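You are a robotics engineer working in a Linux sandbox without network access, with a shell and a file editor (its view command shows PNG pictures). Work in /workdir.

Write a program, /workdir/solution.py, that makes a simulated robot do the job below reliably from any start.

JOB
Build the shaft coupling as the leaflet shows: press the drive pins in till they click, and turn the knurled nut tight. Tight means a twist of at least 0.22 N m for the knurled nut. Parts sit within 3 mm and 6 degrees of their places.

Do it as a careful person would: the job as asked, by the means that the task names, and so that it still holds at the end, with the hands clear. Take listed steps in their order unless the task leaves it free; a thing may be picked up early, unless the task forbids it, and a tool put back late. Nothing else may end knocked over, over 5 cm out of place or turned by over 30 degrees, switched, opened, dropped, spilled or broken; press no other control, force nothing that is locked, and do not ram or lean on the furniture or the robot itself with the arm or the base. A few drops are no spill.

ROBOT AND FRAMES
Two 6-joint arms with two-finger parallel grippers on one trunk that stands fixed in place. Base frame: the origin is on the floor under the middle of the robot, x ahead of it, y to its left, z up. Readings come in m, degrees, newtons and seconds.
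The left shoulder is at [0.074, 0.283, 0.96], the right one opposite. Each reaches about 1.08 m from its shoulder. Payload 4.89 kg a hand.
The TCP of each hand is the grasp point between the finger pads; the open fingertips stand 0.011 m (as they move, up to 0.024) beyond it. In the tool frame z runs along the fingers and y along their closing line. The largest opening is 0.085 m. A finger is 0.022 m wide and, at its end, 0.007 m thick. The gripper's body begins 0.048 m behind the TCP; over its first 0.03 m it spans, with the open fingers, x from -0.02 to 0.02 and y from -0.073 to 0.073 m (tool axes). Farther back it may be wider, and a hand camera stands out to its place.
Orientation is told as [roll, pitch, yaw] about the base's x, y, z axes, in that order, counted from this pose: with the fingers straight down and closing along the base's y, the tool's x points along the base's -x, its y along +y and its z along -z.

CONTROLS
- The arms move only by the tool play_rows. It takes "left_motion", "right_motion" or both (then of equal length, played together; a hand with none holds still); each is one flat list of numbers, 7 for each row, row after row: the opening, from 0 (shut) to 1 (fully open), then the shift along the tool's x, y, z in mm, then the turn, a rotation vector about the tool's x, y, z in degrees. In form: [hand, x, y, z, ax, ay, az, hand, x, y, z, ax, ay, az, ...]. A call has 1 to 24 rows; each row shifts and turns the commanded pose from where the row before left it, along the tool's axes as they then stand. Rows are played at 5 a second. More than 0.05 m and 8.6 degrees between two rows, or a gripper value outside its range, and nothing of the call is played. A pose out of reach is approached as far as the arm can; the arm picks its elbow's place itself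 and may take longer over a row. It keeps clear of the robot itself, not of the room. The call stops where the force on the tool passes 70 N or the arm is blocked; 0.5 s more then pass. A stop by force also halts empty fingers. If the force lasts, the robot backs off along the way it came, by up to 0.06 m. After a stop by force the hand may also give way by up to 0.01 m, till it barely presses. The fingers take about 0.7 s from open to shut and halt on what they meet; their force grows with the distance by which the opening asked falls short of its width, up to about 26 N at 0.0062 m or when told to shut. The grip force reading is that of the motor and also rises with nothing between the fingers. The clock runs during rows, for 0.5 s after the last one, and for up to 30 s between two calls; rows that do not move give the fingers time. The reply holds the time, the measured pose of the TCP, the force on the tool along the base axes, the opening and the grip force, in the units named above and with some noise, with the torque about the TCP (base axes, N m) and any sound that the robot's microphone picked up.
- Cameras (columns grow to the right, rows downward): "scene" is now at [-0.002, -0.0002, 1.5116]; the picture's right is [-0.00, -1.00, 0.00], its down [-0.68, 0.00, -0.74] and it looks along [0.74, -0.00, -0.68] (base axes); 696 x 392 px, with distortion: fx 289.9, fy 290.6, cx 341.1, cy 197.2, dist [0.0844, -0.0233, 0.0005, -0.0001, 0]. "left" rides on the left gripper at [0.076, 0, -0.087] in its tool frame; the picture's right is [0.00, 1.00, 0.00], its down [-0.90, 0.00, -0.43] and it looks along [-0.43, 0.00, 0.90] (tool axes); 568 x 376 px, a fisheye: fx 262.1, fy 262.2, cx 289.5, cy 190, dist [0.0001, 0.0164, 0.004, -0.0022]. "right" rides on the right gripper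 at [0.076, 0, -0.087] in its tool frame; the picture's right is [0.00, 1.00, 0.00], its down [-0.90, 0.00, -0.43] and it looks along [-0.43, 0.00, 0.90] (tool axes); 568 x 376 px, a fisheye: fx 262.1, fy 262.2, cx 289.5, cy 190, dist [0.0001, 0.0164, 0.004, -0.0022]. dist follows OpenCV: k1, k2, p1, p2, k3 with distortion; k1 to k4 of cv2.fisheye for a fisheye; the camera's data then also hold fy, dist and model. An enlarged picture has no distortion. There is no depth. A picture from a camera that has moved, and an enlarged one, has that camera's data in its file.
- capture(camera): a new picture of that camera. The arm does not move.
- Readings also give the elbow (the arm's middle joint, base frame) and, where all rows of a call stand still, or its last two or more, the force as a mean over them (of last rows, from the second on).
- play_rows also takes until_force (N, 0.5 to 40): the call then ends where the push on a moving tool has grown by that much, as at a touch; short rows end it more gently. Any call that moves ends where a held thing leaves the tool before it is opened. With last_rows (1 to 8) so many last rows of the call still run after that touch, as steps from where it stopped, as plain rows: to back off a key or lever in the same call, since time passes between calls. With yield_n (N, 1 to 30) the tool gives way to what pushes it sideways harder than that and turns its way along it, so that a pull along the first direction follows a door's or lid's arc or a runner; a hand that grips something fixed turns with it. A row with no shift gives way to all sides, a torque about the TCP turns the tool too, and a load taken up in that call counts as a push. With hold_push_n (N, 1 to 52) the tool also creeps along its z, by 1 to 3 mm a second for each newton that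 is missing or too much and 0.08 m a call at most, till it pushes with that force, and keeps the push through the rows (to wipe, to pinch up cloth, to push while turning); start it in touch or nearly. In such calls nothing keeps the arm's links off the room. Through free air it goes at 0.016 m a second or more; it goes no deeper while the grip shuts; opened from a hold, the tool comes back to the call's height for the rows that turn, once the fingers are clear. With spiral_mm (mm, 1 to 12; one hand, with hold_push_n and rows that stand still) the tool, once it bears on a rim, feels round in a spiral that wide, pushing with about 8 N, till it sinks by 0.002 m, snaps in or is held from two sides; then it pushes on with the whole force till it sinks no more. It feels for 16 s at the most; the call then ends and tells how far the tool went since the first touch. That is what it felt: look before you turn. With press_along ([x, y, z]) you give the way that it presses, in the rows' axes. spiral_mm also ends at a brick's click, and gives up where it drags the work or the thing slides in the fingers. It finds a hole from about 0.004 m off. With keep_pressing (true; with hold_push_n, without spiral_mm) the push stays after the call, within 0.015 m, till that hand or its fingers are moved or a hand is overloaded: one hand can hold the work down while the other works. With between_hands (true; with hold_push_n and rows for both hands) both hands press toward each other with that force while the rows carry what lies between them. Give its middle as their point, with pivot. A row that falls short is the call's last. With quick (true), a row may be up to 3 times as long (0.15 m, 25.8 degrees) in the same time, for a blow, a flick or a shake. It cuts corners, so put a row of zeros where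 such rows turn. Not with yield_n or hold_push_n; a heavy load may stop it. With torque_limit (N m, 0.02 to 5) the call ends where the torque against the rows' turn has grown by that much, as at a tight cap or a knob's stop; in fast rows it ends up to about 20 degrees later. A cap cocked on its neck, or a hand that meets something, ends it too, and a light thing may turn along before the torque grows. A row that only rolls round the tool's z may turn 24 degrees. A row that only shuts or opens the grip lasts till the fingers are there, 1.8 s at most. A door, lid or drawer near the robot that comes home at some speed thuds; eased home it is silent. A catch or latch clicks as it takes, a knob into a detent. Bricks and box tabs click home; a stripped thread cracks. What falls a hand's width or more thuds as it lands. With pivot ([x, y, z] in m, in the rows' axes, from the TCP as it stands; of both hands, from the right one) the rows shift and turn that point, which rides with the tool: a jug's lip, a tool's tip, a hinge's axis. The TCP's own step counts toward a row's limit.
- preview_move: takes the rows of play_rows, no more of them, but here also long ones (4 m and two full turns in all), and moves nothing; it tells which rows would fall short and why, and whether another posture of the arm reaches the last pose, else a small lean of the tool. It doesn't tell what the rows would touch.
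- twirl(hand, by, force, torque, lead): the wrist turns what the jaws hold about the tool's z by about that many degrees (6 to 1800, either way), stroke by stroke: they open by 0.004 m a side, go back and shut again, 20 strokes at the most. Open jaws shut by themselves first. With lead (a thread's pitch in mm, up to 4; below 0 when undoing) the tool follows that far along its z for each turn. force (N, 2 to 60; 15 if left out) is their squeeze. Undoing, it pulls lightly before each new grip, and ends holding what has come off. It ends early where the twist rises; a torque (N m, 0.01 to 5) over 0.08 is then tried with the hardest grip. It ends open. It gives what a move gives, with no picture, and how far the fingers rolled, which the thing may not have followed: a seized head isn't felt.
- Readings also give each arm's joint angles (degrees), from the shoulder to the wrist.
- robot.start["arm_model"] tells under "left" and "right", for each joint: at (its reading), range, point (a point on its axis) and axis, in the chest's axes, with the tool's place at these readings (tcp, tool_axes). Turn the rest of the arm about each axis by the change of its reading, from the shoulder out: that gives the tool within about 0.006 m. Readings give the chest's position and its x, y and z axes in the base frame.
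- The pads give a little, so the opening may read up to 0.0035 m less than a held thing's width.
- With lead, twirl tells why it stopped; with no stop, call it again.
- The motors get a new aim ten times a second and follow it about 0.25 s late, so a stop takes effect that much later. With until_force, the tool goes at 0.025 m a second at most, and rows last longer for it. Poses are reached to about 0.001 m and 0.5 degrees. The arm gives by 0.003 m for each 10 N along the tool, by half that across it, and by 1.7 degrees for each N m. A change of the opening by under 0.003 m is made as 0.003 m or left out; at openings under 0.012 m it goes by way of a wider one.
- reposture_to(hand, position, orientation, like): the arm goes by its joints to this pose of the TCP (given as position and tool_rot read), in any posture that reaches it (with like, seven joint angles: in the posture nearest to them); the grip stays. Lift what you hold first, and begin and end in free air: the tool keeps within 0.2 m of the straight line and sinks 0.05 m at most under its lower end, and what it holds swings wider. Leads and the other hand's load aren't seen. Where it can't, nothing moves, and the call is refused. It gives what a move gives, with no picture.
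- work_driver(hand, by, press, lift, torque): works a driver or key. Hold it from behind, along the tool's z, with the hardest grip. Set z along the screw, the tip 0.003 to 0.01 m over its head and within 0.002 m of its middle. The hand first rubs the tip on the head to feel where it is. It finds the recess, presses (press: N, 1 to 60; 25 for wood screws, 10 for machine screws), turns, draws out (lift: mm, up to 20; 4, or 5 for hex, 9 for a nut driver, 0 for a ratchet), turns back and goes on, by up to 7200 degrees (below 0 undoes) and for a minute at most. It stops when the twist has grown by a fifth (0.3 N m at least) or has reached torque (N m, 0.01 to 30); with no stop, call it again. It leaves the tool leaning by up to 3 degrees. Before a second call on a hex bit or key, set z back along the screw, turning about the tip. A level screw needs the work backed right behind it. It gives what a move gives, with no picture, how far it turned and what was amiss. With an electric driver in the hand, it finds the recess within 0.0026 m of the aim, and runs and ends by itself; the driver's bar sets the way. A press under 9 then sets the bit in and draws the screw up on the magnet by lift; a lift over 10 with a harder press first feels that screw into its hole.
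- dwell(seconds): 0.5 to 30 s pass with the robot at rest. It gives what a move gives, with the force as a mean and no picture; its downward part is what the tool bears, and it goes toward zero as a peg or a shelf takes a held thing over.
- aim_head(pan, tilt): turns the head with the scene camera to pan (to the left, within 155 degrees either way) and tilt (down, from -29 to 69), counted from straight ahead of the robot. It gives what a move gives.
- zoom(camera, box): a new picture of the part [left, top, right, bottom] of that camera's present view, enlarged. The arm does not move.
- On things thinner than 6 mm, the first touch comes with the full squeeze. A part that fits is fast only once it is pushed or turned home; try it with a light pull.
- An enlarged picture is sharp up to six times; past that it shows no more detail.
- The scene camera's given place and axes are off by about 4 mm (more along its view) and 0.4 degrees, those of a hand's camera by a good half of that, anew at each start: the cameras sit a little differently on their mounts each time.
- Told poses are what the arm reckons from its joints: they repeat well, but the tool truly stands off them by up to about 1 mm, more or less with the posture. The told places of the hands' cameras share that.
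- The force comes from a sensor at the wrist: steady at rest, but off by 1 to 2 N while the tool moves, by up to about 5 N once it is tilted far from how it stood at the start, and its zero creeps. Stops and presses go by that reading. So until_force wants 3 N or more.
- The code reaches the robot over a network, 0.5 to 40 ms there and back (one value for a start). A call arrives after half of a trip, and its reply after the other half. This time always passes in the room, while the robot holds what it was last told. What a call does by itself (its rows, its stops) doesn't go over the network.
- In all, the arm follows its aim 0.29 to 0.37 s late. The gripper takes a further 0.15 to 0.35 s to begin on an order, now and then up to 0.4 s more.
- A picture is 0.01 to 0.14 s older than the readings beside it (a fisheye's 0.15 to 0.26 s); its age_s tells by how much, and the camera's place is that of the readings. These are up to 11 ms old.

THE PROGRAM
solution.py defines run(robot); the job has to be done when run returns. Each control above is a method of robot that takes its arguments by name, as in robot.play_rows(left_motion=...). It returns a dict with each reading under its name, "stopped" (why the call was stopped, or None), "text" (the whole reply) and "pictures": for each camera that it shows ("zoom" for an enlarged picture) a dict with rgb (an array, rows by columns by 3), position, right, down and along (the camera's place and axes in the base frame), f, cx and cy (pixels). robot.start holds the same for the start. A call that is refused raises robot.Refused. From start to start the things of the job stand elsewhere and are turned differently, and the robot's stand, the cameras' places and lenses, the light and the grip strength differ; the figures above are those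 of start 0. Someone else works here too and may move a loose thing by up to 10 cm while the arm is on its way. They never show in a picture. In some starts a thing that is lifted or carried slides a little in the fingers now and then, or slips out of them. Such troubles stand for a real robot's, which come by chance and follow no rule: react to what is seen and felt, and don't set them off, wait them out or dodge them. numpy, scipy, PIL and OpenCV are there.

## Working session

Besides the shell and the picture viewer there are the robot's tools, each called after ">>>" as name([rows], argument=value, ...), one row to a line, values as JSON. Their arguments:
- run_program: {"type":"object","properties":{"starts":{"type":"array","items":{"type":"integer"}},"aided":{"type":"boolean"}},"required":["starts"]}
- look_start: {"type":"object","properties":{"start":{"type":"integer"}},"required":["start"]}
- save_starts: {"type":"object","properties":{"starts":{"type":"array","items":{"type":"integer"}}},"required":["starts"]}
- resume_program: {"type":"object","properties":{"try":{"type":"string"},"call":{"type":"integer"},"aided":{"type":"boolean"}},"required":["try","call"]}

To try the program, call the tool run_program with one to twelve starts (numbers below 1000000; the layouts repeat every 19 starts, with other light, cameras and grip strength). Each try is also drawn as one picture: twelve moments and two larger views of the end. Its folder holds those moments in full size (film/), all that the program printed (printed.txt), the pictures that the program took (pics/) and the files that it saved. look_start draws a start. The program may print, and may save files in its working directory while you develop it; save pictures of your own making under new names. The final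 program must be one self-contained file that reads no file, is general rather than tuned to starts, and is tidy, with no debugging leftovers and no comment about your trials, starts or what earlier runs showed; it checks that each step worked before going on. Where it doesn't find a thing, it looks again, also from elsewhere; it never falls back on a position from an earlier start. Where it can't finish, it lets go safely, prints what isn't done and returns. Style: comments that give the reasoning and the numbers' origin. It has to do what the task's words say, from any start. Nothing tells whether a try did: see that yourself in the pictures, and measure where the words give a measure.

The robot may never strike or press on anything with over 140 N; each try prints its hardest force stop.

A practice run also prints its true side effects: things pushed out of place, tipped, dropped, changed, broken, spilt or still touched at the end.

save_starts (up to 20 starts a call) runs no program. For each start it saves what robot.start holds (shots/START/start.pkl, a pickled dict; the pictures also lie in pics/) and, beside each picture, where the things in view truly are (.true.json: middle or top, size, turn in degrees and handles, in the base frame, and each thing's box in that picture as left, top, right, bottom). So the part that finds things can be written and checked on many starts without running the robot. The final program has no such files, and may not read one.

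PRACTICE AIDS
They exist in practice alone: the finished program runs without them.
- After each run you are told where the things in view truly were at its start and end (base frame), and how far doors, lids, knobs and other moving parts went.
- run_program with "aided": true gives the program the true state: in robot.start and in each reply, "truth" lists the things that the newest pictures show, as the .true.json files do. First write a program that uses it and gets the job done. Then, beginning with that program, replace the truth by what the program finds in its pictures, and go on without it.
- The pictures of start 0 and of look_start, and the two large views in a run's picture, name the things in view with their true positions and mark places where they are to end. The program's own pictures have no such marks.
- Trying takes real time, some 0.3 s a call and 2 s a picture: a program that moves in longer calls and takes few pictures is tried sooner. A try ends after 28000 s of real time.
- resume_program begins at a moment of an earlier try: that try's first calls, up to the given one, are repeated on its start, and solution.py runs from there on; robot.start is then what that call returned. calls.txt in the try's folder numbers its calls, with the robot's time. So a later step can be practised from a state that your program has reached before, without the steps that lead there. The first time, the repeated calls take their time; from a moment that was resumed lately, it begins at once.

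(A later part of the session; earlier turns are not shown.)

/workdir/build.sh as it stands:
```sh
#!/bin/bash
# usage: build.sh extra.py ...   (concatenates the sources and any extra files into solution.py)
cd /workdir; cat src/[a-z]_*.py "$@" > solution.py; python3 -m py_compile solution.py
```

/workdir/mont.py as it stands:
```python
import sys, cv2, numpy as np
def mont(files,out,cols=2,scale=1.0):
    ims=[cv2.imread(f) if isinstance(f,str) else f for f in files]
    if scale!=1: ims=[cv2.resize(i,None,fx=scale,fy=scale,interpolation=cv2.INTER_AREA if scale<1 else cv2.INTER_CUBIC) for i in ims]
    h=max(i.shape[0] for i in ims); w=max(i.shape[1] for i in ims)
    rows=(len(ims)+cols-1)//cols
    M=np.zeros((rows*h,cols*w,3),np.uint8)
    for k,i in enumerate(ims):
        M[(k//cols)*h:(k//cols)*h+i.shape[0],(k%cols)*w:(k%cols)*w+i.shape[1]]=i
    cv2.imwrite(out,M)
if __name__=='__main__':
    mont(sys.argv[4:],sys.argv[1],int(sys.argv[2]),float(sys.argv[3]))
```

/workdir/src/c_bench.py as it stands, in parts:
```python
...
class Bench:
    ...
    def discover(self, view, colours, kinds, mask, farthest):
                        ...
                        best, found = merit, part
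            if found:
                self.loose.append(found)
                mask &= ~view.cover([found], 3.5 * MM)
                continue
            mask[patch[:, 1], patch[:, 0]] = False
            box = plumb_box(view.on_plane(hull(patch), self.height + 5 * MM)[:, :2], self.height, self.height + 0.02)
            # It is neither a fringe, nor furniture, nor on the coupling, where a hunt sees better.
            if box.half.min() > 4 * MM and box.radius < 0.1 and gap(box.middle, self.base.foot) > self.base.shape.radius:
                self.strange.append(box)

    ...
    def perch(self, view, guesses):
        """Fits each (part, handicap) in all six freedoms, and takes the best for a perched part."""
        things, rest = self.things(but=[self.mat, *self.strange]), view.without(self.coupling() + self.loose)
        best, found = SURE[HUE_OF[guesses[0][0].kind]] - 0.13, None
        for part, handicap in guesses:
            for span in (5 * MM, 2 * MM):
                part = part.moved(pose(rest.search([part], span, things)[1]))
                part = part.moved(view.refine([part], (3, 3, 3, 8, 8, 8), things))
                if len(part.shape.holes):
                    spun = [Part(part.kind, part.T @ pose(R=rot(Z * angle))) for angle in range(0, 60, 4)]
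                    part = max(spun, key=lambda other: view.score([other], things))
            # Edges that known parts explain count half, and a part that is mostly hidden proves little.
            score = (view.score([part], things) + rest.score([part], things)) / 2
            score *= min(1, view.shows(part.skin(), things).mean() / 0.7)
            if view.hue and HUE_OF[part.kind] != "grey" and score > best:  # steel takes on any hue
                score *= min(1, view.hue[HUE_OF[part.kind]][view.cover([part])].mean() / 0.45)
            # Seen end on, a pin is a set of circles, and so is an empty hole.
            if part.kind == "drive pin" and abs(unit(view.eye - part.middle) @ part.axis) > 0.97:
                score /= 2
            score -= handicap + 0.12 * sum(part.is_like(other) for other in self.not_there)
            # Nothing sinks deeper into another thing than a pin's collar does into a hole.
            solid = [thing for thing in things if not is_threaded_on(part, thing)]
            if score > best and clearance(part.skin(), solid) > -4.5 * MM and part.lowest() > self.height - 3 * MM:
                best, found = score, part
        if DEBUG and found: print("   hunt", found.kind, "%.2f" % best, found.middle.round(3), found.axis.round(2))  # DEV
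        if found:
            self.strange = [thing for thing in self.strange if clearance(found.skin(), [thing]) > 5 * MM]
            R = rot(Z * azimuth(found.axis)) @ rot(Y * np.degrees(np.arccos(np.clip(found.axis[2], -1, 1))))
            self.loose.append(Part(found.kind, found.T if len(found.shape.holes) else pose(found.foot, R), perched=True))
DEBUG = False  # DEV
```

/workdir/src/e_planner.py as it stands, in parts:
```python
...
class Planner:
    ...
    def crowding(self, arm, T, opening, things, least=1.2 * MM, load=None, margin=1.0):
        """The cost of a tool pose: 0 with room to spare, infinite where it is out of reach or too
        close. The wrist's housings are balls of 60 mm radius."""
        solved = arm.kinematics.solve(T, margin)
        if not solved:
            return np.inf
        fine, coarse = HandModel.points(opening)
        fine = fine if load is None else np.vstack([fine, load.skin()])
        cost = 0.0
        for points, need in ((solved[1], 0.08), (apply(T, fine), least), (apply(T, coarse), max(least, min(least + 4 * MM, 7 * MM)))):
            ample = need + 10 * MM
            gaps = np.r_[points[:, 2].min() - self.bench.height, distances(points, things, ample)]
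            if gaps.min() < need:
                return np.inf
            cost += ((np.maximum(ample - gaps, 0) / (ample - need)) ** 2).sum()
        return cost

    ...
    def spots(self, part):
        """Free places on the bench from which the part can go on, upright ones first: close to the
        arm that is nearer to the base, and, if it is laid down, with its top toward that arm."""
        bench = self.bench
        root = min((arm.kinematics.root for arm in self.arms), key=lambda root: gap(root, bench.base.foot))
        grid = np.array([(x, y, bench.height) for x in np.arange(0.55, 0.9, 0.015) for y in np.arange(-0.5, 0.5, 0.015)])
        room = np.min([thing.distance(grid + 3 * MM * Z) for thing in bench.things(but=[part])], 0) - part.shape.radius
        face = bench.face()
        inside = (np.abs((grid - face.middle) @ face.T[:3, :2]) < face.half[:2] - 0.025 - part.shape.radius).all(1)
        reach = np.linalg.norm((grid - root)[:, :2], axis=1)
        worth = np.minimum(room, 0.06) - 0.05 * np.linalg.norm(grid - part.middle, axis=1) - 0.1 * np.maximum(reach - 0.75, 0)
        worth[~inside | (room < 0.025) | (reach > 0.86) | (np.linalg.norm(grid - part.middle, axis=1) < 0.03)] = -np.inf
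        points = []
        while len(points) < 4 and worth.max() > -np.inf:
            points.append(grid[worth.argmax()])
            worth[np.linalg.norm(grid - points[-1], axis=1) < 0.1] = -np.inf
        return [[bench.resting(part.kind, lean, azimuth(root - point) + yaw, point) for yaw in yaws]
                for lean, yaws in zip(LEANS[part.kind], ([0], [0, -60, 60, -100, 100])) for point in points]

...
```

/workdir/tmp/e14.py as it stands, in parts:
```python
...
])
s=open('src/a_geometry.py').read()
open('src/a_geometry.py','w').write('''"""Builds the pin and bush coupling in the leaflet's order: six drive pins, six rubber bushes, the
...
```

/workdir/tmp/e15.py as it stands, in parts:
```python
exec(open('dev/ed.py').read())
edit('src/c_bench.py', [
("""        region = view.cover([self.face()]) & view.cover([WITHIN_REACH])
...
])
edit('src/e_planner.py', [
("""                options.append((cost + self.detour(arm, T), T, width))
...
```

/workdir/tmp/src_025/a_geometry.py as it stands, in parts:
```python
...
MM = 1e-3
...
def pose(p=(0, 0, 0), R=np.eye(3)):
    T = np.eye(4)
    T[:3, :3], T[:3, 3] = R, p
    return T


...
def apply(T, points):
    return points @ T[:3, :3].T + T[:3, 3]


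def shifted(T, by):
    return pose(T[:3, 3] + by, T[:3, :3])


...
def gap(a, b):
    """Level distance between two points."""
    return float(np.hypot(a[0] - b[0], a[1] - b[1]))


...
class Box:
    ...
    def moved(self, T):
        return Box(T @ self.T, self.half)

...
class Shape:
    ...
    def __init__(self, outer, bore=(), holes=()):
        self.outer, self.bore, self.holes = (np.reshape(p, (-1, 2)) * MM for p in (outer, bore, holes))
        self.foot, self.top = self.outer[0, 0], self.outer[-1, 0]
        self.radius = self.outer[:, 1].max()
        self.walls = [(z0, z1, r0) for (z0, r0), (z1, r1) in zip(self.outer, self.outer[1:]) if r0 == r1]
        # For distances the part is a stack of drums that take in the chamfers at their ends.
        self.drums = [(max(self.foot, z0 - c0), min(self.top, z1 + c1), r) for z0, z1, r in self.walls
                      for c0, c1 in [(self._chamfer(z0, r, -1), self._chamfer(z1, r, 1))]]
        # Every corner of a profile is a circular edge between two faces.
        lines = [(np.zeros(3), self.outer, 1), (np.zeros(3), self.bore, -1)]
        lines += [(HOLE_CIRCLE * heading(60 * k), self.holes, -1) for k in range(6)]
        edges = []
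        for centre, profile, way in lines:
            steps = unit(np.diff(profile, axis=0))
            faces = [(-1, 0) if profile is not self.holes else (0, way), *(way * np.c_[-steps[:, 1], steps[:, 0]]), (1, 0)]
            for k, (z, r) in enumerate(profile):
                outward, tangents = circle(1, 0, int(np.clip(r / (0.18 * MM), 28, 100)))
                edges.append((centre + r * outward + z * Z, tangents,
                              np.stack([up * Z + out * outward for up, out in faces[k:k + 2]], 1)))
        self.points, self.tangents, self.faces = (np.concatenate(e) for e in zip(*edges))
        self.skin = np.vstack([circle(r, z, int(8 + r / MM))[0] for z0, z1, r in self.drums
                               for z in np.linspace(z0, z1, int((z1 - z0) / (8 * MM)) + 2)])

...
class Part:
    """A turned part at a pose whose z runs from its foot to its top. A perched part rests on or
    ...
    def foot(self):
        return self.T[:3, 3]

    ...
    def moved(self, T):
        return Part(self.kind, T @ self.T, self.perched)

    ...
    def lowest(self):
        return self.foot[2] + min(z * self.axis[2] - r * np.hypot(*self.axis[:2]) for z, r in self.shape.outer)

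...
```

```bash
cd /workdir && sed -n 1,340p src/f_job.py
```

```text
# ---------------------------------------------------------------- the job


TIGHT = 0.33  # N m: half as much again as the job's 0.22, for the wrist sensor's creep
PITCH = 1.75  # mm: the coarse thread of the 12 mm shaft
# The least agreement of the edges for a part to count as seated. The bush must not pass when it hangs
# aslant; seated metal shows less than loose metal, for the parts round it hide it and mirror in it.
PLAIN_TO_SEE = {"rubber": 0.8, "brass": 0.5, "grey": 0.38}
# How a fingertip pushes a part home: from how far over its seated top to how far under, and the force.
# A pin snaps in at under 20 N, for which the arm gives by 6 mm; a wedged bush only has to be set straight.
TAMPS = {"drive pin": (0.016, 0.01, 25), "rubber bush": (0.028, 0, 9)}
# (pan, tilt) of the head. The first has the middle of the arms' reach in the middle of the picture.
HEAD_AIMS = (0, 43), (6, 38), (-6, 48)
SLIP = "left the tool"  # the robot's words when a held thing slips


class Lost(Exception):
    """The part has left the fingers."""


def around(point, half, below=0.0, above=0.0):
    """The corners of a level square about a point, at two heights."""
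    return point + np.array(list(itertools.product((-half, half), (-half, half), (-below, above))))


class Job:
    def __init__(self, robot):
        self.robot, self.reading, self.heard = robot, dict(robot.start), ""
        self.arms = [Arm(self, hand) for hand in HANDS]
        self.bench = self.planner = None
        self.scene_shift = np.zeros(3)
        self.fast = set()  # the seats whose pin has been pressed in, or whose nut has been turned tight
        self.tamped = set()  # the seats whose part has been pushed down since it was put there
        self.twirls = 14  # calls left for the nut: enough to turn it on, off and on again

    def call(self, control, **arguments):
        reply = getattr(self.robot, control)(**arguments)
        self.reading.update(reply)
        self.heard += "".join(line for line in reply["text"].splitlines() if line.startswith("heard"))
        dev_call(self, control, arguments, reply)  # DEV
        return reply

    def run(self):
        for pan, tilt in HEAD_AIMS:
            try:
                self.set_up(pan, tilt)
                break
            except Unfinished as why:
                print("Looking again:", why)
        else:
            raise Unfinished("the work place could not be made out")
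        for kind, count in NEEDED.items():
            # Beyond one move for each part, there are some for regrips and for parts that slip.
            for _ in range(count + 16):
                if self.bench.seats(kind):
                    self.advance(kind)
            if self.bench.seats(kind):
                raise Unfinished(f"a {kind} would not go in")

    def withdraw(self):
        """Sets down what is still held, and takes the hands clear."""
        for arm in self.arms:
            if arm.held:
                try:
                    self.put_aside(arm)
                except (Unfinished, Lost):
                    self.let_go_here(arm)
            elif self.planner and not arm.parked:
                arm.width = arm.opening
                self.rise(arm)
        self.park()

    def undone(self):
        if not self.bench:
            return dict(NEEDED)
        return {kind: len(self.bench.seats(kind)) for kind in NEEDED if self.bench.seats(kind)}

    # ------------------------------------------------------------ getting about

    def park(self, but=None):
        """Takes the arms beside the trunk, off the bench and out of the head camera's view."""
        for arm in self.arms:
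            if arm is not but and not arm.parked:
                goal = pose([0.42, 0.56 * arm.kinematics.side, 1.0], FINGERS_DOWN)
                if self.planner:
                    self.travel(arm, goal)
                else:
                    arm.move(*arm.way(arm.T, goal))
                arm.parked = True

    def travel(self, arm, goal):
        if arm.parked:
            self.park(but=arm)
            arm.parked = False

        def go():
            poses = self.planner.route(arm, goal)
            if poses is None:
                raise Unfinished("there is no clear way for the arm")
            return arm.move(*poses)

        if stopped := self.carry(arm, go):
            raise Unfinished(f"the arm was stopped on its way: {stopped}")

    def carry(self, arm, move, tries=4):
        """Makes a move, and returns why it was stopped; raises Lost if the held part is gone. The pads
        give, so the opening reads up to 3.5 mm under a held part's width. The soft bush is held so
        lightly that the robot may take it for slipped; if a look shows it there, the move goes on."""
        for _ in range(tries):
            stopped = move()
            slipped = arm.held and SLIP in (stopped or "")
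            if arm.held and arm.opening < arm.width - 4.5 * MM or slipped and not STEPS[arm.held.kind].squeeze:
                raise Lost
            if not slipped:
                break
            self.measure_held(arm)
        return stopped

    def shift(self, arm, goal, tries=4, **options):
        """Carries the held part straight to a pose."""
        return self.carry(arm, lambda: arm.move(goal, **options), tries)

    # ------------------------------------------------------------ looking

    def scene(self):
        """The bench from the head: an overview and six enlarged tiles, at about 1 mm a pixel."""
        self.park()
        camera = self.call("capture", camera="scene")["pictures"]["scene"]
        T = pose(camera["position"], np.array([camera["right"], camera["down"], camera["along"]]).T)

        def tile(xs, ys, height):
            corners = np.array(list(itertools.product(xs, ys, (USUAL_BENCH, USUAL_BENCH + height))))
            return self.call("zoom", camera="scene", box=picture_box(camera, T, corners))["pictures"]["zoom"]

        overview = tile((0.5, 1.15), (-0.55, 0.55), 0.36)
        tiles = [tile(xs, (y - 0.22, y + 0.22), 0.05) for xs in ((0.8, 1.15), (0.55, 0.83)) for y in (-0.42, 0.42, 0)]
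        view = View(stitch(overview, tiles, 1300))
        view.set_mount(pose(self.scene_shift @ view.told[:3, :3]))
        return view

    def set_up(self, pan, tilt):
        """Maps the bench from the head, and brings all three cameras to agree on where the base is."""
        self.call("aim_head", pan=pan, tilt=tilt)
        self.scene_shift = np.zeros(3)
        view = self.scene()
        bench = self.bench = Bench(view)
        self.planner = Planner(bench, self.arms)
        seen_from_head = bench.base.foot.copy()
        for arm in self.arms:
            self.calibrate(arm)
        # The hands have measured the base and felt its height; that sets the head camera right.
        self.scene_shift = bench.base.foot - seen_from_head
        view.set_mount(pose(self.scene_shift @ view.told[:3, :3]))
        bench.height = bench.base.foot[2] + SHAPES["base"].foot - MAT
        bench.map_furniture(view)
        bench.survey(view)
        dev_view(self, view, "scene")  # DEV

    def calibrate(self, arm):
        """Finds how the hand's camera really sits, from pictures of the base with the wrist turned
        three ways, and from feeling the height of the base's face."""
        bench, sightings = self.bench, []
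        for spin in (-100, 0, 100):
            T = self.planner.viewpoint(arm, bench.base.foot + 0.02 * Z, 0.125, spin)
            if T is not None:
                self.travel(arm, T)
                view = arm.look(around(bench.base.foot, 0.085, 0.02, 0.03))
                if self.measure_coupling(view, spans=[0.025]):
                    points, normals, _ = view.outline([bench.base])
                    found, pixels = view.match(points, normals, 2)
                    sightings.append((view, apply(inverse(bench.base.T), points[found]), pixels[found], normals[found]))
        if len(sightings) < 2:
            raise Unfinished(f"the {arm.hand} hand's camera does not find the base flange")
        between_holes = apply(bench.base.T, np.array([46 * MM * heading(30 + 60 * k) for k in range(6)]))
        felt = self.poke(arm, between_holes, 0.018, 0.022, 3)
        start = pose([*bench.base.foot[:2], felt or bench.base.foot[2]], bench.base.T[:3, :3])

        def unpack(x):
            return pose(x[:3] * MM, rot(x[3:6])), start @ pose(x[6:9] * MM, rot(x[9] * Z))

        def errors(x):
            mount, base = unpack(x)
            result = []
            for (view, points, pixels, normals), arm_error in zip(sightings, x[10:].reshape(-1, 3)):
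                view.set_mount(mount)
                result.append(((view.project(apply(base, points) + arm_error * MM) - pixels) * normals).sum(1))
            return np.concatenate(result)

        # Slacks from the manual: the mount is off by 2.5 mm and 0.25 degrees, the arm by under 1 mm.
        slack = np.array([2.5] * 3 + [0.25] * 3 + [10, 10, 0.15 if felt else 5, 2] + [0.3] * 3 * len(sightings))
        x = np.zeros(len(slack))
        for spread in (30, 1):
            x = robust_fit(errors, x, slack, spread)
        arm.mount, base = unpack(x)
        bench.move_coupling(base @ inverse(bench.base.T))
        dbg("calibrated", arm.hand, x.round(2), bench.base.foot.round(4), "rms", np.median(np.abs(errors(x))))  # DEV

    def poke(self, arm, points, above, below, force):
        """Comes down on one of the points with the shut fingers, from so far above it to so far below
        or until they push with that force. Returns the height at which they were stopped, or None."""
        T = self.planner.touch(arm, points)
        if T is None:
            return None
        arm.grip(0.0)
        self.travel(arm, shifted(T, 0.06 * Z))
        arm.move(shifted(T, above * Z), step=0.02, rest=0)
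        touched = arm.move(shifted(T, -below * Z), step=force / 3 * MM, until_force=force)
        height = apply(arm.T, HandModel.points(0)[0])[:, 2].min()
        dbg("touch", bool(touched), "%.1f" % ((height - points[0][2]) / MM), arm.force, arm.opening)  # DEV
        arm.move(shifted(T, 0.06 * Z), step=0.02, rest=0)
        arm.grip(FULL_OPENING)
        return height if touched else None

    def measure_coupling(self, view, hiders=(), spans=(4 * MM, 0.025)):
        """Sets the coupling where this view shows it, for the arm's own error changes with its posture.
        False if it is not there. Seen well, its edges agree by 0.5 to 0.85."""
        parts = self.bench.coupling()
        if len(view.outline(parts, hiders)[0]) < 120:  # too little of it is in view to tell
            dbg("coupling 0.00 hidden")  # DEV
            return True
        for span in spans:
            shift = pose(view.search(parts, span, hiders)[1])
            for slack in [(5, 5, 5, 0, 0, 2)] * 2 * (span > 0.01) + [(1.5, 1.5, 0.7, 0, 0, 0.3)]:
                shift = view.refine([part.moved(shift) for part in parts], slack, hiders) @ shift
            score = view.score([part.moved(shift) for part in parts], hiders)
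            dbg("coupling", "%.2f" % score, ((apply(shift, parts[0].foot) - parts[0].foot) / MM).round(2), rotvec(shift[:3, :3]).round(2))  # DEV
            if score > (0.45 if span < 0.01 else 0.35):
                self.bench.move_coupling(shift)
                return True
        return False

    def measure_held(self, arm):
        """Sets the held part where a close look shows it, and returns by how much its ends have moved.
        Most likely it is where it was or has slid straight down; next, it may have swung between the
        pads; last, it may lean toward one of them."""
        T, hiders = arm.T, self.bench.coupling()
        part, closing = arm.held.moved(T), T[:3, 1]
        view = arm.look(np.vstack(part.hulls(9 * MM)))
        level = unit(np.cross(closing, Z))
        frame = np.array([level, closing, np.cross(level, closing)]).T
        best, found = 0.25, None
        guesses = [(0, 0, sunk, 2) for sunk in (0, 3, 6, 9)]
        guesses += [(lean, swung, 7, 11) for lean in (0, -8, 8) for swung in (0, -7, 7, -14, 14, -21, 21, -30, 30)]
        for lean, swung, sunk, span in guesses:
            if best > 0.8 and span > 2 or best > 0.48 and lean and not swung:
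                break
            R, up = rot(level * lean) @ rot(closing * swung), rot(level * lean) @ frame[:, 2]
            guess = part.moved(shifted(turned(np.eye(4), R, T[:3, 3] + 0.018 * T[:3, 2]), -sunk * MM * up))
            # Squeezed, the bush looks farther off than it is; it is not shifted sideways on that account.
            sideways = 0.0 if STEPS[part.kind].squeeze and span == 2 else 1.0
            guess = guess.moved(pose(view.search([guess], span * MM, hiders, (sideways * level, up))[1]))
            for _ in range(2):
                slack = (0.25 * span * sideways, 0.4 + 0.15 * abs(lean), 2, 0.5 + 0.5 * abs(lean), 3,
                         2 * len(part.shape.holes))
                guess = guess.moved(view.refine([guess], slack, hiders, frame=frame))
            score = view.score([guess], hiders) - 0.003 * abs(swung) - 0.008 * abs(lean)
            score -= 0.012 * gap(guess.middle, part.middle) / MM
            if score > best:
                best, found = score, guess
        if found is None:
            dbg("held not seen", best)  # DEV
            dev_view(self, view, "held", arm)  # DEV
            if STEPS[part.kind].squeeze:
                raise Lost
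            return 0.0  # the opening shows that a hard part is still there
        dbg("held", "%.2f" % best, ((found.middle - part.middle) @ T[:3, :3] / MM).round(1), (rotvec(found.T[:3, :3] @ part.T[:3, :3].T) @ T[:3, :3]).round(1))  # DEV
        arm.held = found.moved(inverse(T))
        dev_view(self, view, "held", arm)  # DEV
        return np.linalg.norm(found.middle - part.middle) + np.linalg.norm(found.axis - part.axis) * part.radius

    def look_around(self, arm, point):
        """Surveys the bench round the point, as far as someone may have moved a part."""
        view = arm.look(around(point, 0.15))
        self.bench.survey(view)
        dev_view(self, view, "around")  # DEV

    def take_stock(self):
        """Looks over the whole bench from the head. The coupling, too, may have been moved."""
        bench, view = self.bench, self.scene()
        score, motion = bench.locate(view)
        # The hands' cameras have measured it more finely, so only a plain move counts.
        in_place = view.refine(bench.coupling(), (1.5, 1.5, 0, 0, 0, 1))
        dbg("stock %.2f %.2f" % (score, view.score([part.moved(in_place) for part in bench.coupling()])), (apply(motion, bench.base.foot) - bench.base.foot).round(4), rotvec(motion[:3, :3]).round(1))  # DEV
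        if score > max(0.3, view.score([part.moved(in_place) for part in bench.coupling()]) + 0.1):
            bench.move_coupling(motion)
        bench.survey(view)
        # From the head, a shadow or a corner can pass for a part; it is not followed up twice.
        bench.loose = [part for part in bench.loose if not any(map(part.is_like, bench.not_there))]
        dev_view(self, view, "scene")  # DEV

    def missing(self, kind):
        return len(self.bench.seats(kind)) > sum(part.kind == kind for part in self.bench.loose)

    def find(self, kind):
        """Looks from one place after another, and yields whenever that may be enough: when all parts
        of that kind are accounted for. It looks from the head, closely at the coupling and at all that
        is in doubt, then all over the bench."""
        bench = self.bench
        if not self.missing(kind):
            yield
        self.take_stock()
        doubts = [bench.base, *bench.strange]
        if not self.missing(kind):
            bench.strange = []  # shadows and reflections, most likely, since nothing is missing
            yield
            doubts += [part for part in bench.loose if part.kind == kind]
            bench.loose = [part for part in bench.loose if part.kind != kind]
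        close = [(thing.middle, 0.125, spin) for spin in (0, 110, -110) for thing in doubts]
        wide = [(np.array([x, y, bench.height]), 0.2, 0) for y in np.linspace(-0.52, 0.52, 5) for x in (0.68, 0.95)]
        for point, distance, spin in close + wide:
            arm = min(self.arms, key=lambda arm: gap(arm.kinematics.root, point) + 0.1 * arm.parked)
            T = self.planner.viewpoint(arm, point, distance, spin)
            if T is None or self.planner.route(arm, T) is None:
                continue
            self.travel(arm, T)
            view = arm.look(around(point, 0.08 if distance < 0.2 else 0.15, 0.02, 0.02))
            bench.survey(view)
            if gap(point, bench.base.foot) < 0.01 and self.measure_coupling(view):
                # What seems to stand behind the coupling may as well hang on it.
                bench.loose = [part for part in bench.loose if part.kind != kind or part.perched
                               or not bench.base.hides(part.skin(), view.eye).any()]
                for seat in bench.seats(kind):
                    self.check_seat(view, seat)
            if self.missing(kind) and distance < 0.2:
                bench.hunt(view, kind, point, 0.075)
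            dev_view(self, view, "find")  # DEV
            if not self.missing(kind):
                yield
                if distance > 0.125:
                    break
                bench.loose = [part for part in bench.loose if part.kind != kind or not part.perched]
        yield

    # ------------------------------------------------------------ one part

    def advance(self, kind):
        """Makes one move toward getting another part of that kind on to its seat."""
        for _ in self.find(kind):
```

```bash
cd /workdir && sed -n 341,660p src/f_job.py
```

```text
            if not self.bench.seats(kind):
                return
            for part in self.bench.loose:
                if seat := self.hanging_on(part):
                    self.bench.loose.remove(part)
                    self.tamp(seat)
                    return
            if plan := self.planner.choose(kind):
                break
        else:
            raise Unfinished(f"no {kind} is to be seen where a hand can take it")
        dbg("==", kind, plan.arm.hand, "tilt", plan.tilt, "cost %.1f" % plan.cost, plan.part.middle.round(3), "" if plan.places[0] in self.bench.free_seats else "SPOT %s" % plan.places[0].foot.round(3))  # DEV
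        try:
            if self.pick(plan):
                self.put(plan.arm, plan.places)
        except Lost:
            dbg("LOST at", plan.arm.T[:3, 3].round(3))  # DEV
            self.rise(plan.arm)
            self.call("dwell", seconds=3)  # a part that fell may still be rolling
            self.look_around(plan.arm, np.array([*plan.arm.T[:2, 3], self.bench.height]))

    def hanging_on(self, part):
        """The seat that a pin or a bush has entered, if a push may yet bring it home."""
        if part.kind in TAMPS and part.perched and part.axis[2] > 0.9:
            return next((seat for seat in self.bench.seats(part.kind)
                         if gap(part.middle, seat.foot) < 8 * MM and seat not in self.tamped), None)
        return None

    def rise(self, arm):
        """Opens a little, and goes straight up to where the hand can open wide."""
        arm.held = None
        arm.grip(min(arm.width + RELEASE_PLAY, FULL_OPENING))
        up = self.planner.hover(arm, arm.T, self.bench.things())
        arm.move(shifted(arm.T, 0.06 * Z) if up is None else up, step=0.012, rest=0)
        arm.grip(FULL_OPENING)

    def pick(self, plan):
        """Looks at the part from just above, grips it and lifts it; False if that came to nothing."""
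        arm, kind, bench, planner = plan.arm, plan.part.kind, self.bench, self.planner
        self.travel(arm, planner.hover(arm, plan.T, bench.things(but=[plan.part])))
        arm.grip(FULL_OPENING)
        view = arm.look(around(plan.part.middle, 0.035 + 0.75 * plan.part.shape.radius, 0.01, 0.01))
        if gap(plan.part.middle, bench.base.foot) < bench.base.shape.radius:
            self.measure_coupling(view, [plan.part], [4 * MM])
        part = bench.recognise(view, plan.part)
        dev_view(self, view, "sight")  # DEV
        dbg(*(["not there"] if part is None else ["seen", ((part.middle - plan.part.middle) / MM).round(1), dev_truth(self, part)]))  # DEV
        if part is None:
            self.look_around(arm, plan.part.middle)
            return False
        part.cramped = part.perched or plan.part.cramped and not plan.part.perched
        plan = planner.plan(part, plan.places, [arm], [plan.tilt])
        if plan is None or self.hanging_on(part):
            dbg("no plan after sight")  # DEV
            return False
        above = planner.hover(arm, plan.T, bench.things(but=[part]))
        arm.asked = plan.width + play(part)
        self.travel(arm, above)
        if arm.move(plan.T, step=5 * MM, rest=1, until_force=8) and arm.T[2, 3] > plan.T[2, 3] + 3 * MM:
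            dbg("BUMP", ((arm.T[:3, 3] - plan.T[:3, 3]) / MM).round(1))  # DEV
            planner.failed.append(plan.T)
            arm.move(above, step=0.012)
            return False
        arm.settle(plan.T, (0.5 if kind == "knurled nut" else 1.2) * MM)
        if part.perched:  # if it stays behind, another grip is to be tried
            planner.failed.append(plan.T)
        arm.width = plan.width
        arm.grip(STEPS[kind].squeeze)
        if STEPS[kind].squeeze and not part.cramped and not is_lying(part):
            self.ease_grip(arm, part)
            above = pose(above[:3, 3] - plan.T[:3, 3] + arm.T[:3, 3], arm.T[:3, :3])
        held = part.moved(inverse(arm.T))
        dbg("gripped", arm.opening, self.reading[arm.hand + "_gripper_force"], ((arm.T[:3, 3] - plan.T[:3, 3]) / MM).round(1), arm.force)  # DEV
        if is_askew(part):  # it may have swivelled between the pads
            arm.width = max(arm.opening, STEPS[kind].squeeze + 2 * MM, 0.01)
        if not -4.5 * MM < arm.opening - arm.width < 2 * MM:
            dbg("BAD GRIP")  # DEV
            planner.failed.append(plan.T)
            arm.grip(max(arm.opening, plan.width) + RELEASE_PLAY)
            arm.move(above, step=0.012)
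            return False
        bench.loose.remove(part)
        arm.held = held.moved(pose([0, -held.middle[1], 0]))  # the fingers centre it
        if gap(part.middle, bench.base.foot) < 0.01:  # it has to come off the shaft first
            if kind == "knurled nut":
                self.twirl(arm, -1, force=26)
            above = shifted(arm.T, Z * (bench.base.foot[2] + bench.base.shape.top + 0.015 - arm.held.moved(arm.T).lowest()))
        self.shift(arm, above, step=0.01, rest=0)
        return True

    def ease_grip(self, arm, bush):
        """A bush is not quite round. Where it is widest the grip pinches its bore, and it would wedge
        on the pin; that shows as over 1.8 N. So it is taken again a little farther round."""
        first, others = arm.T, self.bench.things(but=[bush])
        turns = [turned(first, rot(Z * angle), bush.foot) for angle in (22, -22, 11, -11)]
        for T in [T for T in turns if self.planner.crowding(arm, T, 0.03, others, margin=0.6) < np.inf][::2]:
            force = arm.grip_force()
            dbg("force %.1f" % force)  # DEV
            if force < 1.8:
                return
            arm.grip(0.03)
            arm.move(T)
            arm.settle(T, 1 * MM)
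            arm.grip(STEPS[bush.kind].squeeze)

    def put(self, arm, places):
        """Takes the held part to one of the places, or else sets it down where there is room."""
        bench, planner = self.bench, self.planner
        for _ in range(5):
            _, place, T, short = planner.best_place(arm, arm.held, arm.width, places)
            if place is None:
                break
            if place not in bench.free_seats:
                if self.set_down(arm, place, T):
                    return
                continue
            over = shifted(T, planner.approach(place) * Z)
            # The hub would hide the base from the camera, so it stops short to look.
            stops = [shifted(over, -d * heading(azimuth(over[:3, 0]))) for d in (0.06, 0.04) if len(place.shape.holes)]
            self.travel(arm, next((stop for stop in stops if planner.crowding(
                arm, stop, arm.width, bench.things(), 6 * MM, arm.held) < np.inf), over))
            if self.measure_held(arm) > 3 * MM:
                continue  # the grip has changed, so the plan is made anew
            view = arm.look(np.vstack([around(bench.base.foot, 0.05, 0, 0.02), around(place.foot, 0.02)]))
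            expected = place.foot
            seen = self.measure_coupling(view, [arm.held.moved(arm.T)])
            dev_view(self, view, "over", arm)  # DEV
            if not seen:
                self.shift(arm, shifted(arm.T, 0.05 * Z), step=0.02, rest=0)
                self.take_stock()
            if not seen or gap(place.foot, expected) > 5 * MM:
                continue
            T = self.aligned(arm.held, T, place)
            try:
                on = self.insert(arm, place, T, short)
            except Lost:  # right over its seat, it may well have dropped on to it
                on = True
            if on:
                self.release(arm, place)
                return
            dbg("NOT IN")  # DEV
            self.shift(arm, shifted(T, planner.approach(place) * Z), step=0.01)
        self.put_aside(arm)

    def put_aside(self, arm):
        """Sets the held part down on a free spot: upright or lying if the grip allows, else as it hangs."""
        dbg("PUT ASIDE")  # DEV
        spots = self.planner.spots(arm.held.moved(arm.T))
        for places in spots:
            for _ in range(2):
                _, place, T, _ = self.planner.best_place(arm, arm.held, arm.width, places)
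                if place and self.set_down(arm, place, T):
                    return
        T = self.planner.touch(arm, [places[0].middle for places in spots[:4]])
        if T is None:
            raise Unfinished(f"there is no room to set the {arm.held.kind} down")
        self.travel(arm, shifted(T, 0.06 * Z))
        self.let_go_here(arm)

    def let_go_here(self, arm):
        """Lowers the held part until it rests on something, and lets go."""
        arm.move(shifted(arm.T, Z * (self.bench.height - arm.T[2, 3])), step=2 * MM, until_force=4)
        part = arm.held.moved(arm.T)
        lean = min((*LEANS[part.kind], 180), key=lambda lean: abs(np.cos(np.radians(lean)) - part.axis[2]))
        self.bench.loose.append(self.bench.resting(part.kind, lean, azimuth(part.axis), part.middle))
        self.rise(arm)

    def set_down(self, arm, place, T):
        """Stands or lays the held part on the bench; False if the grip or the bench has changed."""
        bench = self.bench
        self.travel(arm, shifted(T, self.planner.approach(place) * Z))
        slid = self.measure_held(arm)
        view = arm.look(around(place.middle, 0.06))
        view.hiders.append(arm.held.moved(arm.T))
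        bench.survey(view)
        if slid > 3 * MM or clearance(place.skin(), bench.loose) < 0.012:
            return False
        T = self.aligned(arm.held, T, place)
        self.shift(arm, shifted(T, 3 * MM * Z), step=5 * MM, rest=0, until_force=8)
        arm.move(shifted(T, -2 * MM * Z), step=0.7 * MM, rest=0, until_force=3)
        bench.loose.append(place)
        self.rise(arm)
        return True

    @staticmethod
    def aligned(held, T, place):
        """The tool pose next to T that has the held part just at its place."""
        part = held.moved(T)
        R = swing(part.axis, place.axis)
        if len(part.shape.holes):
            R = rot(Z * wrap(azimuth(place.T[:3, 0]) - azimuth(R @ part.T[:3, 0]), 60)) @ R
        return shifted(turned(T, R, part.foot), place.foot - part.foot)

    def insert(self, arm, seat, T, short):
        """Lowers the held part on to its seat, where the tool is at T; False if it bears on a rim."""
        kind = arm.held.kind
        entry, home = STEPS[kind].entry, arm.held.moved(T).foot

        def left():
            return arm.held.moved(arm.T).foot[2] - home[2]

        if gap(arm.T[:3, 3], T[:3, 3]) > 2 * MM:
            self.shift(arm, pose([*T[:2, 3], arm.T[2, 3]], T[:3, :3]), step=0.02, rest=0)
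        mouth = shifted(T, (entry + 3 * MM) * Z)
        if self.shift(arm, mouth, step=5 * MM, rest=1, until_force=8) and left() > entry + 6 * MM:
            return False
        arm.settle(mouth, 0.6 * MM)
        self.heard = ""
        # The pin's tip may have to spread the squeezed bush, which is felt as a touch but soon gives.
        for _ in range(3 if kind == "rubber bush" else 1):
            stopped = self.shift(arm, shifted(T, (short or -1 * MM) * Z), 1, step=2.5 * MM, rest=0, until_force=5)
            dbg("lowered", bool(stopped), "left %.1f" % (left() / MM), "short", short, "miss", ((arm.T[:2, 3] - T[:2, 3]) / MM).round(1), arm.force, self.heard)  # DEV
            if not stopped or SLIP in stopped or left() < short + 2 * MM:
                break
        if kind == "rubber bush":  # once the pin's tip is in, it can be pushed on from above
            return left() < entry - 3 * MM and gap(arm.held.moved(arm.T).foot, home) < 4 * MM
        if kind == "knurled nut":
            if left() < entry / 2:  # its faces look alike, but upside down it slides over the thread
                arm.held.T = arm.held.T @ pose(arm.held.shape.top * Z, rot(180 * X))
                return False
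            self.tighten(arm, seat)
            return True
        on_rim = left() > entry - (1 if kind == "drive pin" else 3) * MM
        if kind == "drive pin":
            self.press(arm, 22, on_rim)  # it snaps in at under 20 N
            if "snap" not in self.heard and not on_rim and left() > entry - 3 * MM:
                self.press(arm, 22, True)
            if "snap" in self.heard:
                self.fast.add(seat)
        elif stopped and on_rim:
            self.press(arm, 10, True)
        return seat in self.fast or left() < entry - 3 * MM

    def press(self, arm, push, feel):
        """Pushes the held part straight down; with feel, it first feels round for its way in."""
        z0 = arm.T[2, 3]  # DEV
        options = dict(hold_push_n=push, press_along=[float(v) for v in -Z @ arm.T[:3, :3]])
        self.carry(arm, lambda: arm.play([np.zeros(6)] * 8, **options, **({"spiral_mm": 3} if feel else {})))
        dbg("pressed", push, feel, "%.1f" % ((arm.T[2, 3] - z0) / MM), arm.force, self.heard)  # DEV

    def twirl(self, arm, way, **options):
        """Turns the nut until the robot has a reason to stop, and returns that. A call lasts a minute,
        some three turns; the thread takes seven."""
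        for _ in range(5):
            self.twirls -= 1
            if self.twirls < 0:
                raise Unfinished("the nut does not come tight")
            stopped = self.call("twirl", hand=arm.hand, by=way * 1080, lead=way * PITCH, **options)["stopped"]
            dbg("twirl", self.reading["fingers rolled"], stopped)  # DEV
            if stopped:
                return stopped
        return ""

    def tighten(self, arm, seat):
        arm.held = None  # the thread holds it now, and each call ends with the jaws open
        self.fast.discard(seat)
        for _ in range(2):
            stopped = self.twirl(arm, 1, force=20, torque=TIGHT)
            if "torque asked" in stopped:
                self.fast.add(seat)
            if seat in self.fast or not stopped or "nothing" in stopped:  # else it may only have caught
                break
        arm.width = max(arm.opening - RELEASE_PLAY, arm.width)

    def release(self, arm, seat):
        """Lets go of a part on its seat, and sees that it is home."""
        self.rise(arm)
        self.tamped.discard(seat)
        if not self.inspect(arm, seat) and seat.kind in TAMPS:
            self.tamp(seat)

    def tamp(self, seat):
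        """Pushes a pin that has not clicked, or a bush that hangs on its pin, home with the shut fingertips."""
        dbg("TAMP")  # DEV
        self.tamped.add(seat)
        top, self.heard = seat.foot + seat.shape.top * Z, ""
        for arm in sorted(self.arms, key=lambda arm: arm.parked):
            if self.planner.touch(arm, [top]) is not None:
                height = self.poke(arm, [top], *TAMPS[seat.kind])
                # Its click may have gone unheard, but a pin that stops a push at full depth is in.
                if seat.kind == "drive pin" and ("snap" in self.heard or height and abs(height - top[2]) < 1.2 * MM):
                    self.fast.add(seat)
                self.inspect(arm, seat)
                return

    def inspect(self, arm, seat):
        """Whether the seat has its part. For a pin, having been pressed in is proof enough."""
        view = arm.look(np.vstack([seat.skin(), around(self.bench.base.foot, 0.05, 0, 0.02), around(seat.foot, 0.02)]))
        self.measure_coupling(view, [seat])
        self.check_seat(view, seat)
        if seat.kind == "drive pin" and seat in self.fast and seat in self.bench.free_seats:
            self.bench.fit_in(seat, seat)
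        dev_view(self, view, "inspect")  # DEV
        return seat not in self.bench.free_seats

    def check_seat(self, view, seat):
        """Counts a part as fitted if it is seen home on that seat, and, if it is a pin or the nut, is fast."""
        coupling, entry = self.bench.coupling(), STEPS[seat.kind].entry
        part = seat.moved(pose(Z * entry / 2))
        part = part.moved(pose(view.search([part], entry / 2 + 2 * MM, coupling, ways=(Z, 0.02 * X))[1]))
        part = part.moved(view.refine([part], (0.3, 0.3, 2, 0, 0, len(part.shape.holes)), coupling))
        score, high = view.score([part], coupling), part.foot[2] - seat.foot[2]
        dbg("inspect", "%.2f" % score, ((part.foot - seat.foot) / MM).round(1))  # DEV
        # The job allows 3 mm, and a part that has stuck on its way is off by far more.
        home = score > PLAIN_TO_SEE[HUE_OF[seat.kind]] and abs(high) < 2.5 * MM
        if home and (seat in self.fast or seat.kind not in ("drive pin", "knurled nut")):
            self.bench.fit_in(part.moved(pose(-high * Z)), seat)


def run(robot):
    job = Job(robot)
    for task in (job.run, job.withdraw):
        try:
            task()
        except Exception as why:  # whatever went wrong, the hands are still to be taken clear
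            print("Stopped:", repr(why))
            dbg(__import__("traceback").format_exc())  # DEV
    undone = job.undone()
    print("Not done: " + ", ".join(f"{count} x {kind}" for kind, count in undone.items()) if undone else
          f"The coupling is built, and its nut has been turned to {TIGHT} N m.")
```

```bash
cd /workdir && cat dev/ed.py && cat > tmp/e16.py <<'EOF'
import re
def edit(path, old, new):
    s = open(path).read()
    assert s.count(old) == 1, (path, old, s.count(old))
    open(path, 'w').write(s.replace(old, new))
edit('src/a_geometry.py',
"""            faces = [(-1, 0) if profile is not self.holes else (0, way), *(way * np.c_[-steps[:, 1], steps[:, 0]]), (1, 0)]
""",
"""            first = (0, way) if profile is self.holes else (-1, 0)
            faces = [first, *(way * np.c_[-steps[:, 1], steps[:, 0]]), (1, 0)]  # their normals, as (up, outward)
""")
edit('src/c_bench.py',
"""            if box.half.min() > 4 * MM and box.radius < 0.1 and gap(box.middle, self.base.foot) > self.base.shape.radius:
""",
"""            off_coupling = gap(box.middle, self.base.foot) > self.base.shape.radius
            if box.half.min() > 4 * MM and box.radius < 0.1 and off_coupling:
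""")
edit('src/c_bench.py',
"""            self.loose.append(Part(found.kind, found.T if len(found.shape.holes) else pose(found.foot, R), perched=True))
""",
"""            T = found.T if len(found.shape.holes) else pose(found.foot, R)
            self.loose.append(Part(found.kind, T, perched=True))
""")
edit('src/e_planner.py',
"""        for points, need in ((solved[1], 0.08), (apply(T, fine), least), (apply(T, coarse), max(least, min(least + 4 * MM, 7 * MM)))):
""",
"""        body_room = max(least, min(least + 4 * MM, 7 * MM))  # the body is known less well than the fingers
        for points, need in ((solved[1], 0.08), (apply(T, fine), least), (apply(T, coarse), body_room)):
""")
edit('src/e_planner.py',
"""        grid = np.array([(x, y, bench.height) for x in np.arange(0.55, 0.9, 0.015) for y in np.arange(-0.5, 0.5, 0.015)])
""",
"""        grid = np.array(list(itertools.product(np.arange(0.55, 0.9, 0.015), np.arange(-0.5, 0.5, 0.015), [bench.height])))
""".replace("        grid = np.array(list(itertools.product(np.arange(0.55, 0.9, 0.015), np.arange(-0.5, 0.5, 0.015), [bench.height])))\n",
"        xs, ys = np.arange(0.55, 0.9, 0.015), np.arange(-0.5, 0.5, 0.015)\n        grid = np.array(list(itertools.product(xs, ys, [bench.height])))\n"))
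edit('src/e_planner.py',
"""        worth = np.minimum(room, 0.06) - 0.05 * np.linalg.norm(grid - part.middle, axis=1) - 0.1 * np.maximum(reach - 0.75, 0)
        worth[~inside | (room < 0.025) | (reach > 0.86) | (np.linalg.norm(grid - part.middle, axis=1) < 0.03)] = -np.inf
""",
"""        way = np.linalg.norm(grid - part.middle, axis=1)
        worth = np.minimum(room, 0.06) - 0.05 * way - 0.1 * np.maximum(reach - 0.75, 0)
        worth[~inside | (room < 0.025) | (reach > 0.86) | (way < 0.03)] = -np.inf
""")
edit('src/f_job.py',
"""            above = shifted(arm.T, Z * (bench.base.foot[2] + bench.base.shape.top + 0.015 - arm.held.moved(arm.T).lowest()))
""",
"""            over_shaft = bench.base.foot[2] + bench.base.shape.top + 0.015
            above = shifted(arm.T, Z * (over_shaft - arm.held.moved(arm.T).lowest()))
""")
EOF
python3 tmp/e16.py && ./final.sh && awk 'length>120' solution.py; wc -l solution.py; python3 -m pyflakes solution.py 2>&1 | head; cat dev/t_plan.py | head -70
```

```text
def edit(p, pairs):
    s=open(p).read()
    for a,b in pairs:
        assert s.count(a)==1,(p,a,s.count(a))
        s=s.replace(a,b)
    open(p,'w').write(s)
def between(p, a, b, new):
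    s=open(p).read(); i=s.index(a); j=s.index(b,i) if b else len(s)
    open(p,'w').write(s[:i]+new+s[j:])
2029 solution.py
python3.13: No module named pyflakes
exec(open('dev/load.py').read()); exec(open('dev/debug.py').read())
import json
class R: pass
def setup(n):
    D=pickle.load(open(f'runs/009_start{n}/survey.pkl','rb'))
    r=R(); r.start=D['start']; job=Job(r); v=View(stitch(D['tiles'][0],D['tiles'][1:],1300)); b=job.bench=Bench(v); b.survey(v)
    job.planner=Planner(b,job.arms)
    for a in job.arms: a.parked=True
    return job
def simulate(job):
    b,P=job.bench,job.planner; out=[]; worst=0
    def setT(arm,T):
        job.reading[arm.hand+'_position']=T[:3,3]; job.reading[arm.hand+'_tool_rot']=Rotation.from_matrix(T[:3,:3]@FINGERS_DOWN.T).as_euler('xyz',degrees=True)
        job.reading[arm.hand+'_joint angles']=arm.kinematics.solve(T)[0]
    def go(arm,T):
        if P.route(arm,T) is None: out.append('NOROUTE')
        setT(arm,T)
    parks=[pose([0.42, 0.56 * a.kinematics.side, 1.0], FINGERS_DOWN) for a in job.arms]
    for a,T in zip(job.arms,parks): setT(a,T)
    for kind in NEEDED:
        k=0
        while b.seats(kind):
            t0=time.time(); p=P.choose(kind); worst=max(worst,time.time()-t0); k+=1
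            if p is None or k>12: out.append('FAIL '+kind); return out,worst
            arm=p.arm
            for a,T in zip(job.arms,parks):
                if a is not arm and not a.parked: go(a,T); a.parked=True
            arm.parked=False; job.reading[arm.hand+'_gripper_width']=.085
            go(arm,P.hover(arm,p.T,b.things(but=[p.part]))); b.loose.remove(p.part); arm.held=p.part.moved(inverse(p.T)); job.reading[arm.hand+'_gripper_width']=STEPS[kind].width
            c,place,T,short=P.best_place(arm,arm.held,p.width,p.places)
            go(arm,shifted(T,P.approach(place)*Z)); arm.held=None; setT(arm,P.hover(arm,T,b.things()+[place])); job.reading[arm.hand+'_gripper_width']=.085
            seat=place in b.free_seats
            if seat: b.free_seats.remove(place); b.fitted.append(place)
            else: b.loose.append(place)
            out.append('%s%s%d%s%s(%.1f)'%(kind.split()[-1][:3] if kind!='collared bush' else 'col',arm.hand[0].upper(),p.tilt,'' if seat else '>SPOT','+%d'%(short*1e3) if short else '',p.cost))
    return out,worst
if __name__=='__main__':
  for n in [int(a) for a in sys.argv[1:]] or (1,3,5,6,10,12,13,15,17,18):
    out,w=simulate(setup(n)); print(n,'%.0fs'%w,' '.join(out),flush=True)
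```

```bash
cd /workdir && cat dev/load.py; nproc; ./build.sh dev/debug.py; for g in "1 3 5" "6 10 12" "13 15" "17 18"; do (timeout 560 python3 dev/t_plan.py $g > "tmp/tp_${g// /_}.txt" 2>&1 &) ; done; sleep 240; cat tmp/tp_*.txt
```

```text
import glob,pickle,sys
sys.path.insert(0,'/workdir')
exec(''.join(open(f).read() for f in sorted(glob.glob('/workdir/src/[a-z]_*.py'))))
from mont import mont
2
13 9s pinL0(0.9) pinL0(0.4) pinL0(0.4) pinL0(0.4) pinL0(0.6) pinR0(1.1) busR20(2.9) busR10(1.6) busL0(2.0) busL0(0.9) busL0(1.0) busR0(1.7) rinR0+8(6.0) flaR0+4(1.4) colR0+4(1.9) wasR0(1.3) nutR0(0.7)
15 5s pinR30(4.7) pinL0(0.9) pinL0(0.4) pinL0(1.2) pinL0(1.3) pinL10(1.9) busL-40(6.1) busL30(4.4) busL20(2.6) busL0(1.7) busR0(1.4) busR0(1.9) rinR0+8(6.1) flaR0+4(1.5) colR20+4(3.9) wasR0(1.5) nutR0(1.0)
17 4s pinL-40(5.8) pinL0(0.6) pinL0(0.8) pinL10(2.4) pinR0(1.2) pinR0(0.7) busL30(4.7) busL30(3.8) busL0(1.1) busR0(1.4) busR0(1.3) busR10(1.8) rinR0+8(6.0) flaR0+4(1.4) colR0+4(1.9) wasR0(1.3) nutR0(0.7)
18 4s pinL-60(7.2) pinL30(3.2) pinL10(1.7) pinL10(2.4) pinR10(1.8) pinR0(1.2) busL20(3.0) busL0(0.8) busL0(1.3) busR10(2.7) busR0(0.9) busR0(1.3) rinR0+8(6.1) flaR0+4(1.4) colR0+4(1.9) wasR0(1.3) nutR20>SPOT(2.7) nutR0(0.7)
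1 7s pinR10(1.9) pinL0(0.9) pinL0(0.3) pinL0(0.4) pinL0(0.3) pinL0(0.7) busL20(2.4) busL0(0.7) busL0(0.8) busL0(1.4) busL0(1.0) busL0(1.0) rinR0+8(6.7) flaR0+4(1.4) colR0+4(1.9) wasR0(1.3) nutR0(0.7)
3 5s pinR125>SPOT(13.2) pinL-60(7.6) pinR30(4.6) pinL10(2.0) pinR20(2.6) pinL0(1.4) pinL10(1.7) busR20(3.0) busR0(0.7) busL0(1.7) busL0(0.8) busL0(1.0) busR-10(3.4) rinR0+8(6.0) flaR0+4(1.5) colR0+4(1.9) wasR0(1.3) nutR0(0.7)
5 4s pinL10(2.3) pinL0(0.3) pinL0(0.4) pinL0(0.3) pinL0(0.4) pinL0(0.3) busR10(2.7) busL0(1.3) busL0(0.7) busL10(1.8) busL0(1.0) busL0(1.1) rinR0+8(6.6) flaR0+4(1.4) colR0+4(1.9) wasR0(1.3) nutR0(0.8)
6 2s pinR30(5.0) pinL20(2.8) pinL0(0.4) pinL0(0.4) pinL10(1.8) pinL10(2.1) busL30(4.1) busL0(0.9) busL0(0.8) busL-10(2.0) busL10(2.2) busL10(2.4) rinR20+24(9.5) flaR20(1.9) colL0+4(3.1) wasR10(3.4) nutR20>SPOT(2.5) nutL0(2.1)
10 4s pinL-50(6.3) pinR20(2.9) pinR10(1.6) pinL0(0.9) pinL0(0.5) pinR0(1.2) busL20(2.9) busL0(0.8) busL0(0.8) busL0(0.9) busL0(1.5) busR0(1.7) rinR0+8(6.1) flaR0+4(1.4) colR0+4(1.9) wasR0(1.3) nutR0(0.7)
12 3s pinL-50(6.2) pinL20(2.5) pinL0(0.3) pinL0(0.4) pinL0(0.3) pinL-10(1.9) busL-10(2.2) busL20(2.8) busL0(0.7) busL10(1.7) busL0(1.0) busL0(1.1) rinL0+8(6.1) flaR20(2.6) colR10+4(3.3) wasR10(2.7) nutR30>SPOT(4.4) nutL0(1.3)
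```

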